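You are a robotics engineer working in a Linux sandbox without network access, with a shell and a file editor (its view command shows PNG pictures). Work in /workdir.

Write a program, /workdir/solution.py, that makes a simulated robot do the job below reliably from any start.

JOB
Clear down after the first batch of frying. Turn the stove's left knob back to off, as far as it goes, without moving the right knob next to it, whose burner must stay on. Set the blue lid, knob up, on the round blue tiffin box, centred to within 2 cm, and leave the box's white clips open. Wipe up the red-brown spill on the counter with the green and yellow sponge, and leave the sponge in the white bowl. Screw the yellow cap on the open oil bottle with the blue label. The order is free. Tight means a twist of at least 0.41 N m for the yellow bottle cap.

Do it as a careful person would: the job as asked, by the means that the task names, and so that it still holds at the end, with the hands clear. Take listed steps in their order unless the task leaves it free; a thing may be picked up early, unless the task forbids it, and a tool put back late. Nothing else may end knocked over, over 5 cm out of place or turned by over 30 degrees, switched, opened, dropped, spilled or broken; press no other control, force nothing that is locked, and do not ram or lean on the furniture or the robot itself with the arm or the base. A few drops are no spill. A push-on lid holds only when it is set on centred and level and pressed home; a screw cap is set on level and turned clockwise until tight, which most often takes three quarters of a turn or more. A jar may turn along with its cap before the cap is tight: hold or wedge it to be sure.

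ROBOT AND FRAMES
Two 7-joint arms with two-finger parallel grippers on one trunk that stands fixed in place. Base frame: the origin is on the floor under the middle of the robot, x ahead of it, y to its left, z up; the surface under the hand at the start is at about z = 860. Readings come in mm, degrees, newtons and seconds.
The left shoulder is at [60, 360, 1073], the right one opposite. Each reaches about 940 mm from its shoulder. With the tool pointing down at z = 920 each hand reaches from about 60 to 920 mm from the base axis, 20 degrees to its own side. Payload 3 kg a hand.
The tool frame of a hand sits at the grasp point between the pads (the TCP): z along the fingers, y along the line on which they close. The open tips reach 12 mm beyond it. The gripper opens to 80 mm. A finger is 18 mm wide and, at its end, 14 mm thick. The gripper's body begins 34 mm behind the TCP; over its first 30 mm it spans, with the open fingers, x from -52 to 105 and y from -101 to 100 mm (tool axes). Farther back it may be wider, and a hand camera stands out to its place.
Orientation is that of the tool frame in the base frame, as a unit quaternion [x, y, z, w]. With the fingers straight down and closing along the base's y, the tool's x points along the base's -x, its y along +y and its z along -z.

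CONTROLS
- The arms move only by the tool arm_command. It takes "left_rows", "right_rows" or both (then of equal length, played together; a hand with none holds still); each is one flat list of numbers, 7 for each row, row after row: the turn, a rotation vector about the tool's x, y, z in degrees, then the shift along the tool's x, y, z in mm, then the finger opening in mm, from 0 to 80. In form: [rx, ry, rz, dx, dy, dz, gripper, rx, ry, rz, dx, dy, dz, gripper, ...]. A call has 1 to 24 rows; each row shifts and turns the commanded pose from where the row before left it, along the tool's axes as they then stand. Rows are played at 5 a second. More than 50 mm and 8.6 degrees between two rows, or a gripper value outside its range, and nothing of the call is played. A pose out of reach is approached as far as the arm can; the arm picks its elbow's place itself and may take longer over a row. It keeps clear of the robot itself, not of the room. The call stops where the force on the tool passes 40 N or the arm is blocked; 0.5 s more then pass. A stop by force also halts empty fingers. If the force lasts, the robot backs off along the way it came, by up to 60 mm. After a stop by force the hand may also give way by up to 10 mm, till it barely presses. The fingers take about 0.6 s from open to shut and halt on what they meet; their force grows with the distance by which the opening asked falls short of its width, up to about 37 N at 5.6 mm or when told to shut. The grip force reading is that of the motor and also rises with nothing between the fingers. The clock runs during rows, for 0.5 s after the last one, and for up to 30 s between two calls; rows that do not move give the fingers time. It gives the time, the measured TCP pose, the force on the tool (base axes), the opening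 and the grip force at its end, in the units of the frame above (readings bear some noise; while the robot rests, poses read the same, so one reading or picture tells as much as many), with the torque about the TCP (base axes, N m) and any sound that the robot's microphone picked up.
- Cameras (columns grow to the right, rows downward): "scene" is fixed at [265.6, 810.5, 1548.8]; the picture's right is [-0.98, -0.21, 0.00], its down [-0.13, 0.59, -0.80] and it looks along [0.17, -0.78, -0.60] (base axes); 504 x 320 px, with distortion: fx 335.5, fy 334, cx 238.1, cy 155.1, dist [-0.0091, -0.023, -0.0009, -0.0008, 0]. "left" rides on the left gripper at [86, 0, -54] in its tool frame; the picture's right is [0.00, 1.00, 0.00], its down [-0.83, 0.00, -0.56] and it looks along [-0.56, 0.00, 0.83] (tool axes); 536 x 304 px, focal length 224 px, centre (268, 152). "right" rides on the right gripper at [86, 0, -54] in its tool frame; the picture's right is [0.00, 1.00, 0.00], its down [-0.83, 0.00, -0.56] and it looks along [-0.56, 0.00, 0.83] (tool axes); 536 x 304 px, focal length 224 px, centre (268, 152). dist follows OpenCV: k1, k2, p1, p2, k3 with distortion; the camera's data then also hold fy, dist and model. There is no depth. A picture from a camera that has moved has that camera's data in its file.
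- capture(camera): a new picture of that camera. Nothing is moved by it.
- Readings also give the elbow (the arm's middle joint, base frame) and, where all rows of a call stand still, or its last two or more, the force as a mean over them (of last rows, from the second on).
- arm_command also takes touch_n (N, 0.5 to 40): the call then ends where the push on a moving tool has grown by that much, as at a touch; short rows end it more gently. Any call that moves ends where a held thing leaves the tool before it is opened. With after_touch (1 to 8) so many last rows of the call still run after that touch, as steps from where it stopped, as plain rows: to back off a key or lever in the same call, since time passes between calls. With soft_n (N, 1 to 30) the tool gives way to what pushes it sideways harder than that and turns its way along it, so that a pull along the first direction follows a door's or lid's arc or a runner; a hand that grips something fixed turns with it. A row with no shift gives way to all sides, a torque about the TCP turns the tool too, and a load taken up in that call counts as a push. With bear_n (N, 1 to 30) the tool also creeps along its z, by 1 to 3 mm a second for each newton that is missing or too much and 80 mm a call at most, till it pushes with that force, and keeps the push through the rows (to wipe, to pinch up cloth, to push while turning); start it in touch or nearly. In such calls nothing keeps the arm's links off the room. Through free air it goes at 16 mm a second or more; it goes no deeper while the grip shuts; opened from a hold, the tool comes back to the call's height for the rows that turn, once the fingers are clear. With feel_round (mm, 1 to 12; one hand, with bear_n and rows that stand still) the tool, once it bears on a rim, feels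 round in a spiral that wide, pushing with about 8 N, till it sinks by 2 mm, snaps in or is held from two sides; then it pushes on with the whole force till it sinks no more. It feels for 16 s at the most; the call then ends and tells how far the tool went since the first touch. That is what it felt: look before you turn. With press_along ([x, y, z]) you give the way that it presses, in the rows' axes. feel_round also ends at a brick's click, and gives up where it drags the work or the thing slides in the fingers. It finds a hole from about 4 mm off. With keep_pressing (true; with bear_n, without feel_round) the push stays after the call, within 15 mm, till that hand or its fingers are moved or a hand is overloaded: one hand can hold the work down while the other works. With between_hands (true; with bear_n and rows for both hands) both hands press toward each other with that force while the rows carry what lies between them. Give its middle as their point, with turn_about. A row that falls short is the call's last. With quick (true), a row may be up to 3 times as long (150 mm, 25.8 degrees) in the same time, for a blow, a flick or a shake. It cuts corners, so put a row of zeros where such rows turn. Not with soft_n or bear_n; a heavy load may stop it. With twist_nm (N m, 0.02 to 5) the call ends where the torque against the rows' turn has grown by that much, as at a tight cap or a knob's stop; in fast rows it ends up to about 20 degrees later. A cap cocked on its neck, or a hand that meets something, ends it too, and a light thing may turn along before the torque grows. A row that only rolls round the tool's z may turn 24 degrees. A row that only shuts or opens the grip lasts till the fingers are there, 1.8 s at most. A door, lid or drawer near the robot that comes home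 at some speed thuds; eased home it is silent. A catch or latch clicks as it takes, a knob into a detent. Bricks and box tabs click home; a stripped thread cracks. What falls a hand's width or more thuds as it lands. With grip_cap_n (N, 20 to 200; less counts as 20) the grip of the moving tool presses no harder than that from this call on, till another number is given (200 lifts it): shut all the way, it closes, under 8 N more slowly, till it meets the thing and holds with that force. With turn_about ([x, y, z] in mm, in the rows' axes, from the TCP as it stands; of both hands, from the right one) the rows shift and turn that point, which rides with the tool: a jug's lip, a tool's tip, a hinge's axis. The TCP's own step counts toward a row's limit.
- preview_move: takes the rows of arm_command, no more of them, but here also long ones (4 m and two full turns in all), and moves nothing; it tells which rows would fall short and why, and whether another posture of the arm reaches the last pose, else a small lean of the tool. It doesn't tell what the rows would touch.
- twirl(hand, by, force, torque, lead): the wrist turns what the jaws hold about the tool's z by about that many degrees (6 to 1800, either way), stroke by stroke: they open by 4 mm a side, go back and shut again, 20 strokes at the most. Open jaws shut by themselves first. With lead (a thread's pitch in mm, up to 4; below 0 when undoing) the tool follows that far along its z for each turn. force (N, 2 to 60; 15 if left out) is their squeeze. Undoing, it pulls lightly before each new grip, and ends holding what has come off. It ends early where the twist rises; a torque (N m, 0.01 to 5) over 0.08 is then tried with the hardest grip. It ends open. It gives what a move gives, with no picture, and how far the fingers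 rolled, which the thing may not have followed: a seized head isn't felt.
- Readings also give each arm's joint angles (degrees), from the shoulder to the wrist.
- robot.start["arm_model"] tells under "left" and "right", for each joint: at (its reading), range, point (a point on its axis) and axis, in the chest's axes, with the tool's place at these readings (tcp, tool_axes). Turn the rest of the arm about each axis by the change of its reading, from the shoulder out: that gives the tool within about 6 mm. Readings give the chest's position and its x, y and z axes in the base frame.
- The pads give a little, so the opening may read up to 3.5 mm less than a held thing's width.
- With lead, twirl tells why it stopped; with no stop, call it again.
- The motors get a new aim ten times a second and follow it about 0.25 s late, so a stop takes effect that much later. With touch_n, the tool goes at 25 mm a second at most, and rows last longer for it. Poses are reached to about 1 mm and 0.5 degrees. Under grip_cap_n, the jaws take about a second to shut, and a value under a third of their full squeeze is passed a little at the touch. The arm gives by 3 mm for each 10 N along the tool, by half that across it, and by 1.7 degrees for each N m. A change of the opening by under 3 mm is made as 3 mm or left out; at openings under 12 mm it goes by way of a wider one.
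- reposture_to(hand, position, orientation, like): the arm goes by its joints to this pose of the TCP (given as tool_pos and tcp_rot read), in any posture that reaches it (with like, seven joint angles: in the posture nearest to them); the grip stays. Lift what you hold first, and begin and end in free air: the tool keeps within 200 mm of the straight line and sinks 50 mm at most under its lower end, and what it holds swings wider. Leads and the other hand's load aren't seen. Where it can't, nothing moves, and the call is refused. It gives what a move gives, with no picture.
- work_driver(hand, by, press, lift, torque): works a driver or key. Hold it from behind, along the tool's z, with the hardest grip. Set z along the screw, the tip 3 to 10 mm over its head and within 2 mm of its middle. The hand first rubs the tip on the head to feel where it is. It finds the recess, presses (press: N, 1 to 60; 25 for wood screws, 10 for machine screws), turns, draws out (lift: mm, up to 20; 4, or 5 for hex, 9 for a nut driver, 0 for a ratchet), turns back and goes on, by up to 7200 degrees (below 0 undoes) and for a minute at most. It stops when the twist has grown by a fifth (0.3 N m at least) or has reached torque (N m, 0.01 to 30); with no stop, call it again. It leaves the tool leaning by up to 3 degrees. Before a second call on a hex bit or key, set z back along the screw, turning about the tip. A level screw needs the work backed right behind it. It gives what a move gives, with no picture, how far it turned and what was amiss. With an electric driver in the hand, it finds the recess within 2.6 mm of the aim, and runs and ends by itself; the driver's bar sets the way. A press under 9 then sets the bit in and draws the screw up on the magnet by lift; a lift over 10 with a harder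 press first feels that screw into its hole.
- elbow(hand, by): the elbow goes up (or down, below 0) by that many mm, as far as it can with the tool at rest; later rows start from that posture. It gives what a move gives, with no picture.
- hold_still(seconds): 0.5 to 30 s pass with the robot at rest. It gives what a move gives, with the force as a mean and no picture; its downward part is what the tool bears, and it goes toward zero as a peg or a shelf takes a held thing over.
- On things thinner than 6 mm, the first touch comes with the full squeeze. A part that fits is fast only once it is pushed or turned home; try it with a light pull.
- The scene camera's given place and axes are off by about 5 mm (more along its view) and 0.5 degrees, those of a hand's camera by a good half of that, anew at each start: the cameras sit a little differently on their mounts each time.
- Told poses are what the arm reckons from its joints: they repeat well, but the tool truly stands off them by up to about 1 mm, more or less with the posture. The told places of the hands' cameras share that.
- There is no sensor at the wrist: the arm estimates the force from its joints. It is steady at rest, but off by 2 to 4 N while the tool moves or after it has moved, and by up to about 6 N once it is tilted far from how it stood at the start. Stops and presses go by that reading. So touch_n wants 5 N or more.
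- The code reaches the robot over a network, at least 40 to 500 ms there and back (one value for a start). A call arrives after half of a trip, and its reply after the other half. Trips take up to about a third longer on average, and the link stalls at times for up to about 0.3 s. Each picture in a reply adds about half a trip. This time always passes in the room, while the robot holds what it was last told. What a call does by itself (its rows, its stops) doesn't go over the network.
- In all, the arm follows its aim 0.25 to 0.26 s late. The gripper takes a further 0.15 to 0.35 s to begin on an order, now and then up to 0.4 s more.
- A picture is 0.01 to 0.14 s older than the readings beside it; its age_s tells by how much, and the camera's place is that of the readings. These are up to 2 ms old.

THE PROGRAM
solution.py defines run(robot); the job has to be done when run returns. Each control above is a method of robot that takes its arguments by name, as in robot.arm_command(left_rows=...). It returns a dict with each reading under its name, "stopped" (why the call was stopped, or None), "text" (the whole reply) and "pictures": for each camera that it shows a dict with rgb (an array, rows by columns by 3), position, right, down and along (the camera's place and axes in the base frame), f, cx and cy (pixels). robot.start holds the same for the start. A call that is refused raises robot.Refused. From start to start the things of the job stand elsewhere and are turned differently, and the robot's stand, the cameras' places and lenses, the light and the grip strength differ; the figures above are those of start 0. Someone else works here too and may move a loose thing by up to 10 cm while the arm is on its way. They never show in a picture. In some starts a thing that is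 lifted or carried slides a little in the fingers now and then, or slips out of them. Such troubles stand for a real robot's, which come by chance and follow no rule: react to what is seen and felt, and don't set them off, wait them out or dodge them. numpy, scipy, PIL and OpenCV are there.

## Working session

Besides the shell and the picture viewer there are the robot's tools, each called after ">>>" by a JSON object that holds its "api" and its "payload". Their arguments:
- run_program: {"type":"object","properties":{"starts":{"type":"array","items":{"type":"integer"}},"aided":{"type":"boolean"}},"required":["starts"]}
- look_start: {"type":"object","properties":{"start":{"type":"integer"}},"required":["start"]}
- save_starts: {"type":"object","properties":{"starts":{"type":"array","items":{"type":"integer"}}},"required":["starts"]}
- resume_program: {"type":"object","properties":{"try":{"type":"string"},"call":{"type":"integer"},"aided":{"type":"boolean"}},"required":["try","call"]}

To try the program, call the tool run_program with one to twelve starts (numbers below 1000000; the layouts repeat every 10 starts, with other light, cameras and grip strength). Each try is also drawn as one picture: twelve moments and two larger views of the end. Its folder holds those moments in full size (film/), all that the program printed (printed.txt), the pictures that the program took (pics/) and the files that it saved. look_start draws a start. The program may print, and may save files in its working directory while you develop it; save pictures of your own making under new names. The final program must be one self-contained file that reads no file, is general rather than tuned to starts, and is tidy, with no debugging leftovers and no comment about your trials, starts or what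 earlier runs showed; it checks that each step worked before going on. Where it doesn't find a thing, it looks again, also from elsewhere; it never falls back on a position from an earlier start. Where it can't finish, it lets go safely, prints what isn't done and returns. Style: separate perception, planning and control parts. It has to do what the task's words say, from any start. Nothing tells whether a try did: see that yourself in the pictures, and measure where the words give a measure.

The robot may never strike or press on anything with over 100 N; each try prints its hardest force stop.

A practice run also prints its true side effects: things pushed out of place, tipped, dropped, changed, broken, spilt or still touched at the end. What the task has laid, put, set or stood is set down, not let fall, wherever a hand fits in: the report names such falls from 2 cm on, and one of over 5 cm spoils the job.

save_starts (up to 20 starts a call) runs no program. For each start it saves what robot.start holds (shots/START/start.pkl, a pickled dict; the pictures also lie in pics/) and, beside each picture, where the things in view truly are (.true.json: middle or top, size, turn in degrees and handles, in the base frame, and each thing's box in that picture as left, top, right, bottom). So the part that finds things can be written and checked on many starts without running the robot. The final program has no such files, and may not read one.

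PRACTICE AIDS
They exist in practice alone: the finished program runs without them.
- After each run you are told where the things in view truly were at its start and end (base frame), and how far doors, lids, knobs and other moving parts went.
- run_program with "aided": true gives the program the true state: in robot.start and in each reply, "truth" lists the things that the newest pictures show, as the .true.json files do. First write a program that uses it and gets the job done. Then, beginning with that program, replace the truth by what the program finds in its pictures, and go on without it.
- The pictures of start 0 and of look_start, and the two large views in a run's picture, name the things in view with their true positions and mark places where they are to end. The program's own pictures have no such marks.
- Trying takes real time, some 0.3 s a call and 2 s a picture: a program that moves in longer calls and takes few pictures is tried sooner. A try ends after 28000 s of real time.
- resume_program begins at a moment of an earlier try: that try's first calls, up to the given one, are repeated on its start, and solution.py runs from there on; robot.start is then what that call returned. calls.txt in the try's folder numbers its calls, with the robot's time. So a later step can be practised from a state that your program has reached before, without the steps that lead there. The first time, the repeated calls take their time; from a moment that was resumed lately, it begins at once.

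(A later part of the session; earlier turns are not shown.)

```bash
cd /workdir && ls && wc -l src/*.py && cat src/60_steps.py
```

```text
dev
pics
runs
shots
solution.py
solution_047.py
solution_052.py
src
src_v037
src_v047
src_v052
start0
   18 src/00_head.py
   56 src/10_geometry.py
   81 src/15_things.py
   87 src/20_view.py
  217 src/22_fit.py
  110 src/24_counter.py
   68 src/26_stove.py
  127 src/30_model.py
  419 src/35_planner.py
  153 src/40_control.py
  282 src/50_job.py
  307 src/60_steps.py
 1925 total
# ======================================================================================
# The job: its steps
# ======================================================================================

CAP_TORQUE, CAP_LEAD = 0.65, 3.5
WIPING_FORCE = 6.0
ONE_DROP, FEW_DROPS = 20, 70  # In cells of the map of stains.
LEAST_KNOB_MERIT, LEAST_WIPING_MERIT, LEAST_GRASP_MERIT, LEAST_HOLD_MERIT = 6.0, -26.0, -10.0, 0.0
ATTEMPTS = 7


def find_knob(worker, arm):
    """Looks along the back of the counter for the stove's panel. Gives the views that show it."""
    scene, views = worker.scene, []
    for x, y in ((690, 200), (690, 40), (620, -100), (740, 120), (600, 330)):
        plan = worker.planner.reach(arm, Pose(np.array([x, y, scene.counter + CRUISE]), facing(0, 25)))
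        if plan:
            worker.go(arm, plan)
            views.append(arm.view())
            scene.knob = find_left_knob(views[-3:], scene.counter) if len(views) > 1 else None
            if scene.knob is not None:
                return views[-3:]
    raise Trouble("the stove's knobs are not to be seen")


def sweep_bar(arm, knob, R, angle):
    """Feels for the front of the bar, then gets a fingertip behind its upper end and pushes that over and down.
    Tells whether the knob came up against its stop."""
    def place(ahead, right, up):
        return knob_pose(knob, R, arm.opening, ahead, right, up)

    arm.settle(place(-14, 0, 0), step=12)
    if not arm.touch(place(10, 0, 0), 0.6):
        return False
    front = arm.pose.p[0] - place(0, 0, 0).p[0]
    behind_bar = 17.5 * heading(175 - angle)
    arm.move(place(front - 5, 0, 0), step=5)
    arm.settle(place(front - 5, *behind_bar), step=8)
    stopped = False
    if not (arm.touch(place(front + 3.5, *behind_bar), 2, force=10) or arm.touch(place(front + 3.5, 15, 10), 2.5, force=18)):
        end = place(front + 3.5, 15, -12)
        stopped = arm.touch(end, 1.0, force=14) or distance(arm.pose.p, end.p) > 4
    # Drawn back along the knob's axis, the finger cannot drag the bar off its stop.
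    arm.play([shifted(arm.aim, -8 * X), shifted(arm.aim, 10 * Z - 18 * X)], 2)
    return stopped


def turn_knob_off(worker):
    scene, arm = worker.scene, worker.arms[0]
    worker.survey()
    views = find_knob(worker, arm)
    worker.make_way(lambda planner: margin_of(planner.knob(arm, scene.knob)[:1], LEAST_KNOB_MERIT))
    plan, gap = worker.planner.knob(arm, scene.knob)
    worker.go(arm, plan)
    arm.grip(gap)
    before = plan.poses[1]
    arm.move(before, step=25)
    arm.way_out, at_stop = before, False
    for attempt in range(4):
        view = arm.view()
        knob = find_left_knob([views[0], views[-1], view, view], scene.counter, scene.knob)
        if knob is None:
            raise Trouble("the knobs do not show from close by")
        scene.knob = knob
        angle = bar_angle(view, knob)
        if at_stop and abs(angle - BAR_AT_OFF) < 7:
            return
        if attempt < 3:
            at_stop = sweep_bar(arm, knob, before.R, angle)
            arm.move(before, step=15)
    raise Trouble("the knob's bar does not point to off")


def rub(arm, over_landing, dabs, laps, lowest):
    """Dabs, so that the liquid is soaked up rather than pushed about, then rubs round.
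    The sponge creeps up in the fingers as it is pressed on, so they are kept from going under lowest."""
    def press(poses):
        bearing_down = {"bear_n": WIPING_FORCE} if arm.pose.p[2] > lowest + 1.5 else {}
        arm.play([Pose(at(pose.p, max(arm.aim.p[2], lowest)), pose.R) for pose in poses], 12, **bearing_down)

    def skim_to(pose):
        arm.move(*(Pose(at(p, level + 8), pose.R) for p in (arm.aim.p, pose.p)), step=12)

    level = dabs[0].p[2]
    for dab in dabs:
        skim_to(dab)
        if arm.touch(shifted(dab, -2 * Z), 2.5, force=10) and arm.pose.p[2] > level + 4:
            raise Trouble("the sponge met something above the counter")
        press([dab] * 8)
    for first in range(0, len(laps), 9):
        press(laps[first:first + 9])
    arm.load = slid(arm.load, max(level - 3 - arm.pose.p[2], 0))
    skim_to(over_landing)
    arm.move(over_landing, step=15)


def make_room_to_wipe(worker, stains):
    def at_stains(planner):
        return margin_of([planner.wipe(arm, stains) for arm in worker.arms], LEAST_WIPING_MERIT)

    def at_sponge(planner):
        return margin_of([planner.grasp(arm, planner.scene.things["sponge"]) for arm in worker.arms], LEAST_GRASP_MERIT)

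    for name in ("sponge", "bowl", "box"):
        worker.locate(name)
    worker.make_way(at_stains)
    worker.make_way(lambda planner: min(at_stains(planner), at_sponge(planner)))


def wipe_spill(worker):
    scene, planner = worker.scene, worker.planner

    def stains_in(views):
        return find_stains(views, scene.spill, scene.counter, scene.things.values())

    if not scene.rubbed:
        scene.spill = worker.search(lambda views: find_spill(views, scene.counter, scene.things.values()), "spill")
    stains = worker.search(stains_in, "spill")
    if not scene.rubbed and len(stains) <= FEW_DROPS:
        stains = np.array([scene.spill + size * heading(a) for size in (15, 30) for a in range(0, 360, 6)])
    if len(stains) <= ONE_DROP:
        return
    make_room_to_wipe(worker, stains)
    arm = planner.wiper(worker.arms, stains)
    lowest = scene.counter + 15
    for _ in range(5):
        if not arm or len(stains) <= ONE_DROP:
            break
        worker.fetch(arm, "sponge")
        worker.recognise([arm.other.view()])
        plan = planner.wipe(arm, stains)
        if plan is None or plan.poses[-1].p[2] < lowest + 4:
            break
        worker.go(arm, plan)
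        scene.rubbed = True
        rub(arm, plan.poses[0], plan.poses[1:-len(LAPS)], plan.poses[-len(LAPS):], lowest)
        above, views = planner.overhead(load_pose(arm.load, at(scene.spill, scene.counter), arm.aim.R), 15), []
        for ahead in (25, -70):
            arm.move(Pose(at(arm.aim.p, above.p[2]), above.R), shifted(above, ahead * above.R[:, 0]))
            views.append(arm.view())
        stains = stains_in(views)
        if stains is None:
            stains = worker.search(stains_in, "spill")
    if len(stains) > FEW_DROPS:
        raise Trouble("stains are left on the counter")


def stow_sponge(worker):
    scene, planner = worker.scene, worker.planner
    views = [] if any(arm.load for arm in worker.arms) else worker.survey()
    arm = nearest(worker.arms, worker.locate("bowl").p)
    if not views or not lies_in_bowl(views[worker.arms.index(arm)], scene.things["bowl"]):
        worker.fetch(arm, "sponge")
        pose = worker.bring(arm, "bowl", lambda bowl: planner.put_in_bowl(arm, bowl))
        arm.move(shifted(pose, 25 * Z), step=15)
        if arm.touch(pose, 2.5) and arm.pose.p[2] > pose.p[2] + 14:
            raise Trouble("the sponge met something above its place in the bowl")
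        worker.let_go(arm)
        del scene.things["sponge"]
        arm.move(shifted(arm.aim, 80 * Z))
        if not lies_in_bowl(arm.view(), scene.things["bowl"]):
            raise Trouble("the sponge is not in the bowl")
    scene.put_away("sponge")


def seat_cap(worker, arm, bottle):
    """Sets the held cap on the neck, feeling round for it if it lands on the rim."""
    across, along = arm.other.pose.R.T[1:] * (1, 1, 0)
    for aside in (0 * along, 4.5 * along, -4.5 * along, 4.5 * across, -4.5 * across):
        worker.check_load(arm)
        seated = load_pose(arm.load, bottle.p + CAP_SEAT * Z + aside, arm.aim.R)
        arm.settle(shifted(seated, 22 * Z), step=10)
        if arm.touch(shifted(seated, -8 * Z), 1.0):
            if arm.pose.p[2] > seated.p[2] + 4.5:
                arm.stay(4, bear_n=10, feel_round=6)
            if arm.pose.p[2] < seated.p[2] + 4.5:
                return
        arm.move(Pose(at(arm.aim.p, seated.p[2] + 40), arm.aim.R), step=8)
    raise Trouble("the cap does not go onto the neck")


def screw_cap_on(worker):
    scene, planner = worker.scene, worker.planner

    def holds(planner):
        return [planner.grasp(arm, planner.scene.things["bottle"]) for arm in worker.arms]

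    worker.survey()
    worker.locate("bottle")
    worker.make_way(lambda planner: margin_of(holds(planner), LEAST_HOLD_MERIT))
    by_left, by_right = map(merit_of, holds(planner))
    holder, arm = worker.arms if by_left >= min(by_right, LEAST_HOLD_MERIT) else worker.arms[::-1]
    worker.fetch(arm, "cap")
    worker.rest(arm)
    worker.take_hold(holder, "bottle")
    holder.park()
    bottle = scene.things["bottle"]
    worker.go(arm, planner.put(arm, bottle.p + NECK_TOP * Z, ("bottle",), hover=40))
    seat_cap(worker, arm, bottle)
    cap = arm.pose.p + arm.pose.R @ arm.load.offset
    arm.release(48)
    arm.settle(Pose(cap + GRIPS["cap"].height * Z, arm.aim.R), step=3)
    total, tight = 0.0, False
    for _ in range(3):
        rolled, tight = arm.twirl(720, CAP_LEAD, CAP_TORQUE)
        total += rolled
        if tight:
            break
    arm.grip(60)
    arm.move(shifted(arm.aim, 60 * Z), step=15)
    holder.ease_open(GRIPS["bottle"].wide)
    if not tight or total < 180:
        raise Trouble("the cap did not screw down")
    scene.put_away("cap")


def put_back(worker):
    for name, home in reversed(worker.scene.homes.items()):
        worker.survey()
        if distance(worker.locate(name).p, home) > 20:
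            worker.slide(name, home)


def inspect_lid(worker, arm, views):
    """A lid that is close to the box, or does not show lying flat, may be leaning on it."""
    scene, box, lid = worker.scene, worker.scene.things["box"], worker.scene.things.get("lid")
    if not lid or distance(lid.p[:2], box.p[:2]) < radius_of("box") + radius_of("lid") + 20:
        views = views + worker.views_from(arm, worker.planner.views_of_sides(arm, box))
        scene.things.pop("lid", None)
        if leaning := find_leaning_lid(views, box):
            scene.note(leaning)
        else:
            worker.recognise(views, ["lid"])


def close_box(worker):
    scene, planner = worker.scene, worker.planner
    views = worker.survey()
    arm = nearest(worker.arms, worker.locate("box").p)
    inspect_lid(worker, arm, views)
    # The lid hides the box from the hand that carries it, so the box is measured first.
    worker.go(arm, planner.view_over(arm, scene.things["box"]))
    worker.look(arm, "box")
    seat = scene.things["box"].p + LID_SEAT * Z
    worker.fetch(arm, "lid", upright=False)
    worker.go(arm, planner.put(arm, seat, ("box",), hover=110))
    worker.recognise([arm.other.view()])
    if distance(scene.things["box"].p[:2], seat[:2]) > 12:
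        raise Trouble("the box has been moved")
    worker.check_load(arm)
    high = worker.lower(arm, load_pose(arm.load, seat, arm.aim.R))
    if high is None or high > 9:
        raise Trouble("the lid does not meet the box where it should")
    worker.let_go(arm)
    arm.move(shifted(arm.aim, 50 * Z))
    seen = worker.look(arm, "lid")
    if not seen or distance(seen.thing.p, seat) > 9:
        raise Trouble("the lid does not sit in the middle of the box")


def open_clips(worker):
    """Looks at the clips, and pushes down any that has been raised."""
    box = worker.locate("box")

    def look():
        for arm in worker.upper_first():
            worker.rest(arm)
        return raised_clips([arm.view() for arm in worker.arms], box)

    raised = look()
    for toward in raised:
        plans = {arm: worker.planner.press_clip(arm, box, toward) for arm in worker.arms}
        arm = max(plans, key=lambda arm: merit_of(plans[arm]))
        worker.go(arm, plans[arm])
        arm.grip(0)
        arm.settle(plans[arm].poses[1])
        arm.play(plans[arm].poses[2:], 3.5, touch_n=10)
        worker.rest(arm)
    if raised and look():
        raise Trouble("a clip is still raised")


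STEPS = [("calibrate the hand cameras", Worker.calibrate_cameras),
         ("turn the left knob off", turn_knob_off),
         ("wipe up the spill", wipe_spill),
         ("leave the sponge in the bowl", stow_sponge),
         ("screw the cap on the oil bottle", screw_cap_on),
         ("put back what was in the way", put_back),
         ("set the lid on the box", close_box),
         ("leave the box's clips open", open_clips)]


def run(robot):
    worker = Worker(robot)
    for what, step in STEPS:
        for _ in range(ATTEMPTS):
            try:
                step(worker)
            except Trouble as trouble:
                print(f"Trying to {what}: {trouble}.")
                worker.make_safe()
            else:
                print(f"Done: {what}.")
                break
        else:
            print(f"NOT DONE: {what}.")
    worker.make_safe()
```

```bash
cd /workdir && cat src/50_job.py && cat dev/build.sh && cat dev/hook.py
```

```text
# ======================================================================================
# The job: looking, fetching and setting down
# ======================================================================================

COUNTER_HEIGHT = 860.0
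# Further places to look from: ahead, out to the arm's side, height over the counter, and yaw.
LOOKOUTS = [(330, 60, 340, 0), (580, 240, 340, 0), (330, 470, 340, 0), (520, 20, 340, 40), (420, 200, 340, -40)]


class Worker:
    def __init__(self, robot):
        link = Link(robot)
        self.arms = [Arm(link, hand) for hand in HANDS]
        self.arms[0].other, self.arms[1].other = self.arms[::-1]
        self.scene = Scene(COUNTER_HEIGHT)
        self.planner = Planner(self.scene)

    def upper_first(self):
        return sorted(self.arms, key=lambda arm: -arm.pose.p[2])

    def rise(self, arm):
        if arm.way_out:
            pose, arm.way_out = arm.way_out, None
            arm.move(pose, step=15)
        if self.planner.overhead(arm.pose).p[2] > arm.pose.p[2] + 35:
            arm.move(self.planner.overhead(arm.aim))

    def go(self, arm, plan):
        """Brings the hand to the first pose of a plan."""
        if plan is None:
            raise Trouble(f"the {arm.hand} hand has no clear way there")
        pose, joints = plan.poses[0], plan.joints[0]
        if arm.load:
            arm.move(*self.planner.carry(arm, pose, joints))
        elif distance(arm.pose.p, pose.p) > 3 or np.abs(arm.joints - joints).max() > 4:
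            self.rise(arm)
            arm.travel(pose, joints)

    def rest(self, arm):
        self.go(arm, self.planner.stand_by(arm) if arm.load else self.planner.lookout(arm))
        arm.park()

    def recognise(self, views, wanted=(), **options):
        """Notes the things that the views show. Gives the sightings of the wanted ones."""
        elsewhere = self.scene.done_with | {arm.load.name for arm in self.arms if arm.load}
        sightings = {}
        for name in SHAPES:
            known = self.scene.things.get(name)
            if name in elsewhere or not (known or name in wanted):
                continue
            if known and known.lean.any():
                found = filter(None, (fit(view, known, **options) for view in views))
            else:
                found = [seen for z in self.scene.levels(name)
                         for seen in find(views, name, z, known and known._replace(p=at(known.p, z)), **options)]
            best = best_of(seen for seen in found if self.scene.allows(seen.thing))
            if not best:
                continue
            thing, moved = best.thing, not known or distance(best.thing.p, known.p) > 15
            if name in wanted:
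                sightings[name] = best
            elif not moved or best.support <= 0.7:
                continue
            if name == "box":
                thing = thing._replace(yaw=clip_bearing(views, thing) if moved or len(views) > 1 else known.yaw)
            self.scene.note(thing)
        return sightings

    def look(self, arm, name):
        return self.recognise([arm.view()], [name], least_shown=0.3).get(name)

    def views_from(self, arm, plans):
        """Takes a picture from the pose of each plan, and goes back to rest."""
        views = []
        for plan in plans:
            self.go(arm, plan)
            views.append(arm.view())
        self.rest(arm)
        return views

    def survey(self):
        """Looks over the whole counter from both resting places. Gives the views."""
        scene = self.scene
        for arm in self.upper_first():
            self.rest(arm)
        views = [arm.view() for arm in self.arms]
        self.recognise(views, SHAPES)
        things = list(scene.things.values())
        on_counter = WORKSPACE.xy[..., 0] > front_edge(views, scene.counter) + 20
        scene.bare_room = WORKSPACE.room(other_things(views, scene.counter, things) | ~on_counter)
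        tall = other_things(views, scene.counter + CLUTTER_HEIGHT - 15, things, least_area=1500)
        scene.clutter_room = WORKSPACE.room(tall & on_counter)
        return views

    def search(self, detect, what):
        """Looks from place after place until detect finds what it is after in the views taken so far."""
        views = self.survey()
        for lookout, arm in itertools.product(LOOKOUTS, self.arms):
            found = detect(views)
            if found is not None:
                return found
            plan = self.planner.lookout(arm, *lookout)
            if plan and not arm.load:
                views += self.views_from(arm, [plan])
        raise Trouble(f"the {what} is not to be seen")

    def locate(self, name, afresh=False):
        if afresh:
            self.scene.things.pop(name, None)
        if name not in self.scene.things:
            self.search(lambda views: self.recognise(views[-2:], [name]).get(name), name)
        return self.scene.things[name]

    def calibrate_cameras(self):
        """Each hand looks at a round thing from several sides, which tells how its camera sits on its mount."""
        self.survey()
        for arm in (arm for arm in self.arms if not arm.mount.any()):
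            thing = min(map(self.locate, ("lid", "bowl")), key=lambda thing: distance(thing.p, arm.model.shoulder))
            sightings = [best_of(find([view], thing.name, thing.p[2], thing, any_height=True))
                         for view in self.views_from(arm, self.planner.views_round(arm, thing))]
            calibration = calibrate(list(filter(None, sightings)), self.scene.counter)
            if calibration is None:
                raise Trouble(f"the views of the {thing.name} do not agree")
            arm.mount, self.scene.counter = calibration.mount, calibration.counter
        self.scene.things.clear()

    def approach(self, arm, name, plan_for):
        """Follows a plan for a thing up to its last pose but one, looking at each and planning anew if the thing
        has been moved. Gives the last pose, set right by the last look; None if there is no plan."""
        for _ in range(5):
            thing = self.locate(name)
            plan = plan_for(thing)
            if plan is None:
                return None
            self.go(arm, plan)
            there, shift = False, np.zeros(3)
            for index, pose in enumerate(plan.poses[:-1]):
                if index:
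                    arm.settle(shifted(pose, shift), step=25)
                if index == 1:
                    arm.way_out = arm.aim
                view = arm.view()
                seen = self.recognise([view], [name], least_shown=0.3)
                now = self.scene.things[name]
                there, shift = bool(seen) or there and filling(view, now) > 0.6, now.p - thing.p
                if not is_alike(now, thing) or index and not there:
                    break
            else:
                self.scene.tried.append(plan.poses[-1])
                return shifted(plan.poses[-1], shift)
            self.rise(arm)
            if not there:
                self.scene.tried.append(plan.poses[-1])
                self.locate(name, afresh=True)
        raise Trouble(f"the {name} could not be closed in on")

    def bring(self, arm, name, plan_for):
        """Carries the load over a thing, and after it if it has been moved. Gives the plan's last pose."""
        for _ in range(4):
            thing = self.locate(name)
            plan = plan_for(thing)
            self.go(arm, plan)
            self.recognise([arm.view(), arm.other.view()], [name], least_shown=0.3)
            if distance(self.scene.things[name].p, thing.p) < 10:
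                return plan.poses[-1]
        raise Trouble(f"the {name} could not be closed in on")

    def take_hold(self, arm, name, **options):
        grip = GRIPS[name]
        arm.opening = grip.wide
        pose = self.approach(arm, name, lambda thing: self.planner.grasp(arm, thing, **options))
        if pose is None:
            raise Trouble(f"the {arm.hand} hand has no clear grasp on the {name}")
        arm.settle(backed(pose, NEAR))
        if arm.touch(pose, 4.0, force=10) and distance(arm.pose.p, pose.p) > 5:
            raise Trouble(f"the fingers met something before they were round the {name}")
        arm.grip(grip.shut, grip.force)
        if not arm.holds(name):
            raise Trouble(f"the fingers closed without the {name}")
        self.scene.tried.clear()

    def pick(self, arm, name, upright):
        """Grasps a thing, lifts it a little and holds it level."""
        self.take_hold(arm, name, upright=upright)
        thing = self.scene.things.pop(name)
        load = held_as(thing, arm.pose)
        arm.load, arm.way_out = load._replace(offset=load.offset * (1, 0, 1)), None
        if not thing.lean.any() and (shift := self.planner.draw_out(arm)).any():
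            arm.move(shifted(arm.aim, 3 * Z), shifted(arm.aim, 3 * Z + shift), step=6)
        arm.move(backed(arm.aim, LIFT), step=12)
        if thing.lean.any():
            clear = backed(arm.aim, HOVER - LIFT)
            arm.move(clear, Pose(at(clear.p, self.scene.counter + 180), tipping(thing).T @ clear.R))
        if upright and abs(arm.joints[2]) > 20:
            self.rise(arm)
            if elbow_up := self.planner.reach(arm, arm.aim):
                arm.travel(arm.aim, elbow_up.joints[0])

    def fetch(self, arm, name, upright=True):
        """Gets a thing into this hand, by way of a better spot if it is out of reach or too close to another."""
        if arm.load and arm.load.name == name:
            return
        helper = arm.other if arm.other.load else self.planner.helper(arm, self.locate(name), upright)
        if helper:
            if not helper.load:
                self.rest(helper.other)
                self.pick(helper, name, upright=False)
            self.put_aside(helper, arm)
            self.rest(arm.other)
        self.pick(arm, name, upright)

    def check_load(self, arm):
        """Measures where the load sits in the fingers by now; tells whether it looks as it should."""
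        pose, load = arm.pose, arm.load
        expected = Thing(load.name, pose.p + pose.R @ load.offset, 0.0)
        seen = fit(arm.view(of_load=True), expected, any_height=True, least_shown=0.3)
        if seen:
            load = held_as(seen.thing, pose)
            arm.load = load._replace(offset=load.offset * (1, 0, 1))
        return seen is not None

    def lower(self, arm, pose):
        """Lowers the load until it bears. Gives how far above the pose that was; None if it met nothing."""
        arm.settle(shifted(pose, 14 * Z), step=15)
        return arm.pose.p[2] - pose.p[2] if arm.touch(shifted(pose, -10 * Z), 1.5) else None

    def let_go(self, arm):
        """Opens the fingers round the load, notes where it stands and backs out."""
        pose, load = arm.pose, arm.load
        self.scene.things[load.name] = Thing(load.name, pose.p + pose.R @ load.offset, bearing(pose.R[:, 0]))
        arm.release(min(GRIPS[load.name].wide, 72))
        arm.move(backed(arm.aim, BACK_OUT), step=15)

    def put_aside(self, arm, taker):
        plan = self.planner.put_aside(arm, taker)
        self.go(arm, plan)
        self.lower(arm, plan.poses[-1])
        name = arm.load.name
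        self.let_go(arm)
        self.scene.things[name].p[2] = self.scene.counter

    def slide(self, name, to):
        """Moves a thing straight along the counter, hardly lifting it."""
        arm = self.planner.slider(self.arms, self.locate(name), to)
        if arm is None:
            raise Trouble(f"there is no clear way to slide the {name}")
        self.rest(arm.other)
        self.take_hold(arm, name, to=to)
        thing, start = self.scene.things[name], arm.aim
        arm.move(shifted(start, 6 * Z), step=2)
        arm.touch(shifted(start, to - thing.p + 6 * Z), 5, force=15)
        shift = at(arm.aim.p - start.p, 0)
        arm.way_out = shifted(arm.way_out, shift)
        arm.move(shifted(start, shift), step=1.5)
        arm.ease_open(GRIPS[name].wide)
        self.scene.note(thing._replace(p=thing.p + shift))
        self.survey()
        if distance(self.scene.things[name].p, to) > 20:
            raise Trouble(f"the {name} did not get to where it was to be slid")

    def make_way(self, margin):
        """Slides aside a thing that leaves an action too little room, and remembers where it belongs."""
        moved = self.planner.way_made(self.arms, margin)
        if moved:
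            if moved.name in ("box", "bottle"):
                self.scene.homes.setdefault(moved.name, self.scene.things[moved.name].p)
            self.slide(moved.name, moved.p)

    def make_safe(self):
        """After trouble: sets down what is held, lets go of the rest and brings both hands clear."""
        for arm in self.upper_first():
            with contextlib.suppress(Trouble):
                if not arm.load:
                    arm.release(80 if arm.gap > 50 else 60)
                    self.rest(arm)
        for arm in self.arms:
            with contextlib.suppress(Trouble):
                if arm.load:
                    self.put_aside(arm, arm)
                self.rest(arm)


cd /workdir; cat src/*.py dev/hook.py > solution.py
python - "$@" <<'P' >> solution.py
import sys,pickle
print('_MODEL =',repr(pickle.load(open('shots/0/start.pkl','rb'))['arm_model']))
for a in sys.argv[1:]: print(a)
P
python -m pyflakes solution.py 2>/dev/null | head; python -c "import ast;ast.parse(open('/workdir/solution.py').read())"


# ---- development hook ----
import pickle, os, time as _time, traceback
_run, _log, _shots, _truth = run, open('log.txt', 'w'), [], {}
_NAMES = {'lid': 'tiffin lid', 'box': 'blue tiffin box', 'bottle': 'blue oil bottle', 'cap': 'yellow bottle cap', 'sponge': 'sponge', 'bowl': 'cereal bowl'}
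_n = [0]
def _l(*a): print(*a, file=_log, flush=True)
def _r(v, k=1): return np.round(np.array(v, float), k).tolist()
def _see(reply):
    for t in reply.get('truth') or []: _truth[t['name']] = t
_call = Link.call
def _call2(self, control, **a):
    _n[0] += 1
    r = _call(self, control, **a); _see(r)
    h = a.get('hand') or ('left' if 'left_rows' in a else 'right')
    opts = {k: v for k, v in a.items() if k not in ('left_rows', 'right_rows', 'hand', 'position', 'orientation', 'like')}
    extra = ';'.join(l[:150] for l in r['text'].split('\n') if not l.startswith(('left_', 'right_', 'chest', 't:', 'left joints', 'right joints')))
    _l(f"{_n[0]} t{r['t']:.0f} {control[:5]} {h[0]} n{len(a.get(h + '_rows', [])) // 7}", opts or '', _r(r[h + '_tool_pos']), 'gap', r[h + '_finger_gap'], r[h + '_finger_force'], 'F', _r(r[h + '_wrist_force'], 0), 'q', [int(v) for v in r[h + '_joint angles']], extra)
    return r
Link.call = _call2
def _picture(self, camera):
    _n[0] += 1
    r = self.robot.capture(camera=camera); _see(r)
    _shots.append(dict(n=_n[0], cam=camera, pic=r['pictures'][camera], truth=r.get('truth'), state={k: v for k, v in self.readings.items() if k not in ('pictures', 'text', 'truth', 'arm_model')}))
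    _l(_n[0], 'shot', len(_shots) - 1, camera)
    return r['pictures'][camera]
Link.picture = _picture
_view = Arm.view
def _view2(self, *a, **k):
    v = _view(self, *a, **k); _shots[-1].update(mount=self.mount.copy(), load=self.load and tuple(self.load), open=v.open > 0.5); return v
Arm.view = _view2
def _err(thing):
    t = _truth.get(_NAMES[thing.name])
    if not t or 'centre' not in t: return ''
    c = np.array(t['centre'], float); c[2] = c[2] - 16 if thing.name == 'sponge' else t['foot_top_z'][0]
    return f'err {_r(thing.p - c)}'
_note = Scene.note
def _note2(self, thing):
    _l('   note', thing.name, _r(thing.p), round(thing.yaw), _r(thing.lean, 0) if thing.lean.any() else '', _err(thing)); _note(self, thing)
Scene.note = _note2
def _wrap(name, show):
    f = globals()[name]
    def g(*a, **k):
        r = f(*a, **k); _l('   ' + name, show(r)); return r
    globals()[name] = g
_wrap('calibrate', lambda r: r and (_r(r[0], 2), _r(r[1:], 2)))
_wrap('match_panel', lambda r: (round(float(r[0]), 2), r[1]))
_wrap('bar_angle', str)
_wrap('find_leaning_lid', lambda r: r and (_r(r.p), _r(r.lean), _truth.get('tiffin lid', {}).get('centre')))
_wrap('find_spill', str)
_wrap('find_stains', lambda r: r if r is None else (len(r), _r(r.mean(0)) if len(r) else ''))
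_wrap('lies_in_bowl', str)
_check = Worker.check_load
def _check2(self, arm):
    old = arm.load.offset; r = _check(self, arm); p = arm.pose
    _l('   check_load', r, _r(old), '->', _r(arm.load.offset), _err(Thing(arm.load.name, p.p + p.R @ arm.load.offset, 0))); return r
Worker.check_load = _check2
_go = Worker.go
def _go2(self, arm, plan):
    if plan: _l('   go', arm.hand, 'merit %.0f' % plan.merit, _r(plan.poses[-1].p), 'yaw %.0f tilt %.0f' % (wrap(bearing(plan.poses[-1].R[:, 1]) - 90), np.degrees(np.arccos(np.clip(-plan.poses[-1].R[2, 2], -1, 1)))), [int(v) for v in plan.joints[0]])
    return _go(self, arm, plan)
Worker.go = _go2
_travel = Arm.travel
def _travel2(self, pose, joints):
    P = _W[0].planner; q0 = self.joints
    c = min(P.clearance(np.vstack([placed(np.vstack([self.model.hand, finger_balls(80)]), self.model.forward(q)[0]), self.model.links(q)])) for q in np.linspace(q0, joints, 15))
    if c < 35: _l('   TRAVEL clearance %.0f' % c)
    return _travel(self, pose, joints)
Arm.travel = _travel2
_W = []
def _step(what, f):
    def g(w):
        _W[:] = [w]
        _l('=====', what, 'after call', _n[0], 'mounts', [_r(a.mount, 2) for a in w.arms], 'counter', _r(w.scene.counter))
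        if _MOUNTS is not None and what.startswith('calib'):
            w.arms[0].mount, w.arms[1].mount = np.array(_MOUNTS[min(_MOUNTS, key=lambda t: abs(t - w.arms[0].link.readings['t']))] if isinstance(_MOUNTS, dict) else _MOUNTS); return
        try: f(w)
        except Trouble as t: _l('TROUBLE', t); raise
    return what, g
_MOUNTS, _ONLY, _FIRST = None, None, 0
def run(robot):
    _see(robot.start); _n[0] = _FIRST
    if 'arm_model' not in robot.start: robot.start['arm_model'] = _MODEL
    STEPS[:] = [_step(*s) for i, s in enumerate(STEPS) if _ONLY is None or i in _ONLY]
    t = _time.process_time()
    try: _run(robot)
    except Exception: traceback.print_exc(file=_log); print(traceback.format_exc()[-700:])
    finally:
        pickle.dump(_shots, open('shots.pkl', 'wb')); _log.flush(); print('calls', _n[0], 'cpu %.0f' % (_time.process_time() - t))
_DROP = None
_rows_through = Arm.rows_through
def _rows2(self, poses, step):
    global _DROP
    rows = _rows_through(self, poses, step)
    if _DROP and self.load and self.load.name == 'lid' and 'box' in _W[0].scene.things and len(rows) > 10:
        box = _W[0].scene.things['box'].p
        d = _DROP[int(self.link.robot.start['pictures']['left']['rgb'].astype(int).sum()) % len(_DROP)] if 'pictures' in self.link.robot.start else _DROP[0]
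        k = next(i for i, (_, p) in enumerate(rows) if distance(p.p[:2], box[:2]) < d + 35)
        rows = rows[:k + 3]
        for row, _ in rows[k:]: row[6] = 60.0
        _DROP = None; _l('DROP at', d, _r(rows[k][1].p)); print('drop at', d)
    return rows
Arm.rows_through = _rows2
_wrap('raised_clips', str)
_draw = Planner.draw_out
def _draw2(self, arm):
    r = _draw(self, arm); _l('   draw_out', _r(r))
    if r.any(): print('draw_out', arm.load.name, _r(r))
    return r
Planner.draw_out = _draw2
```

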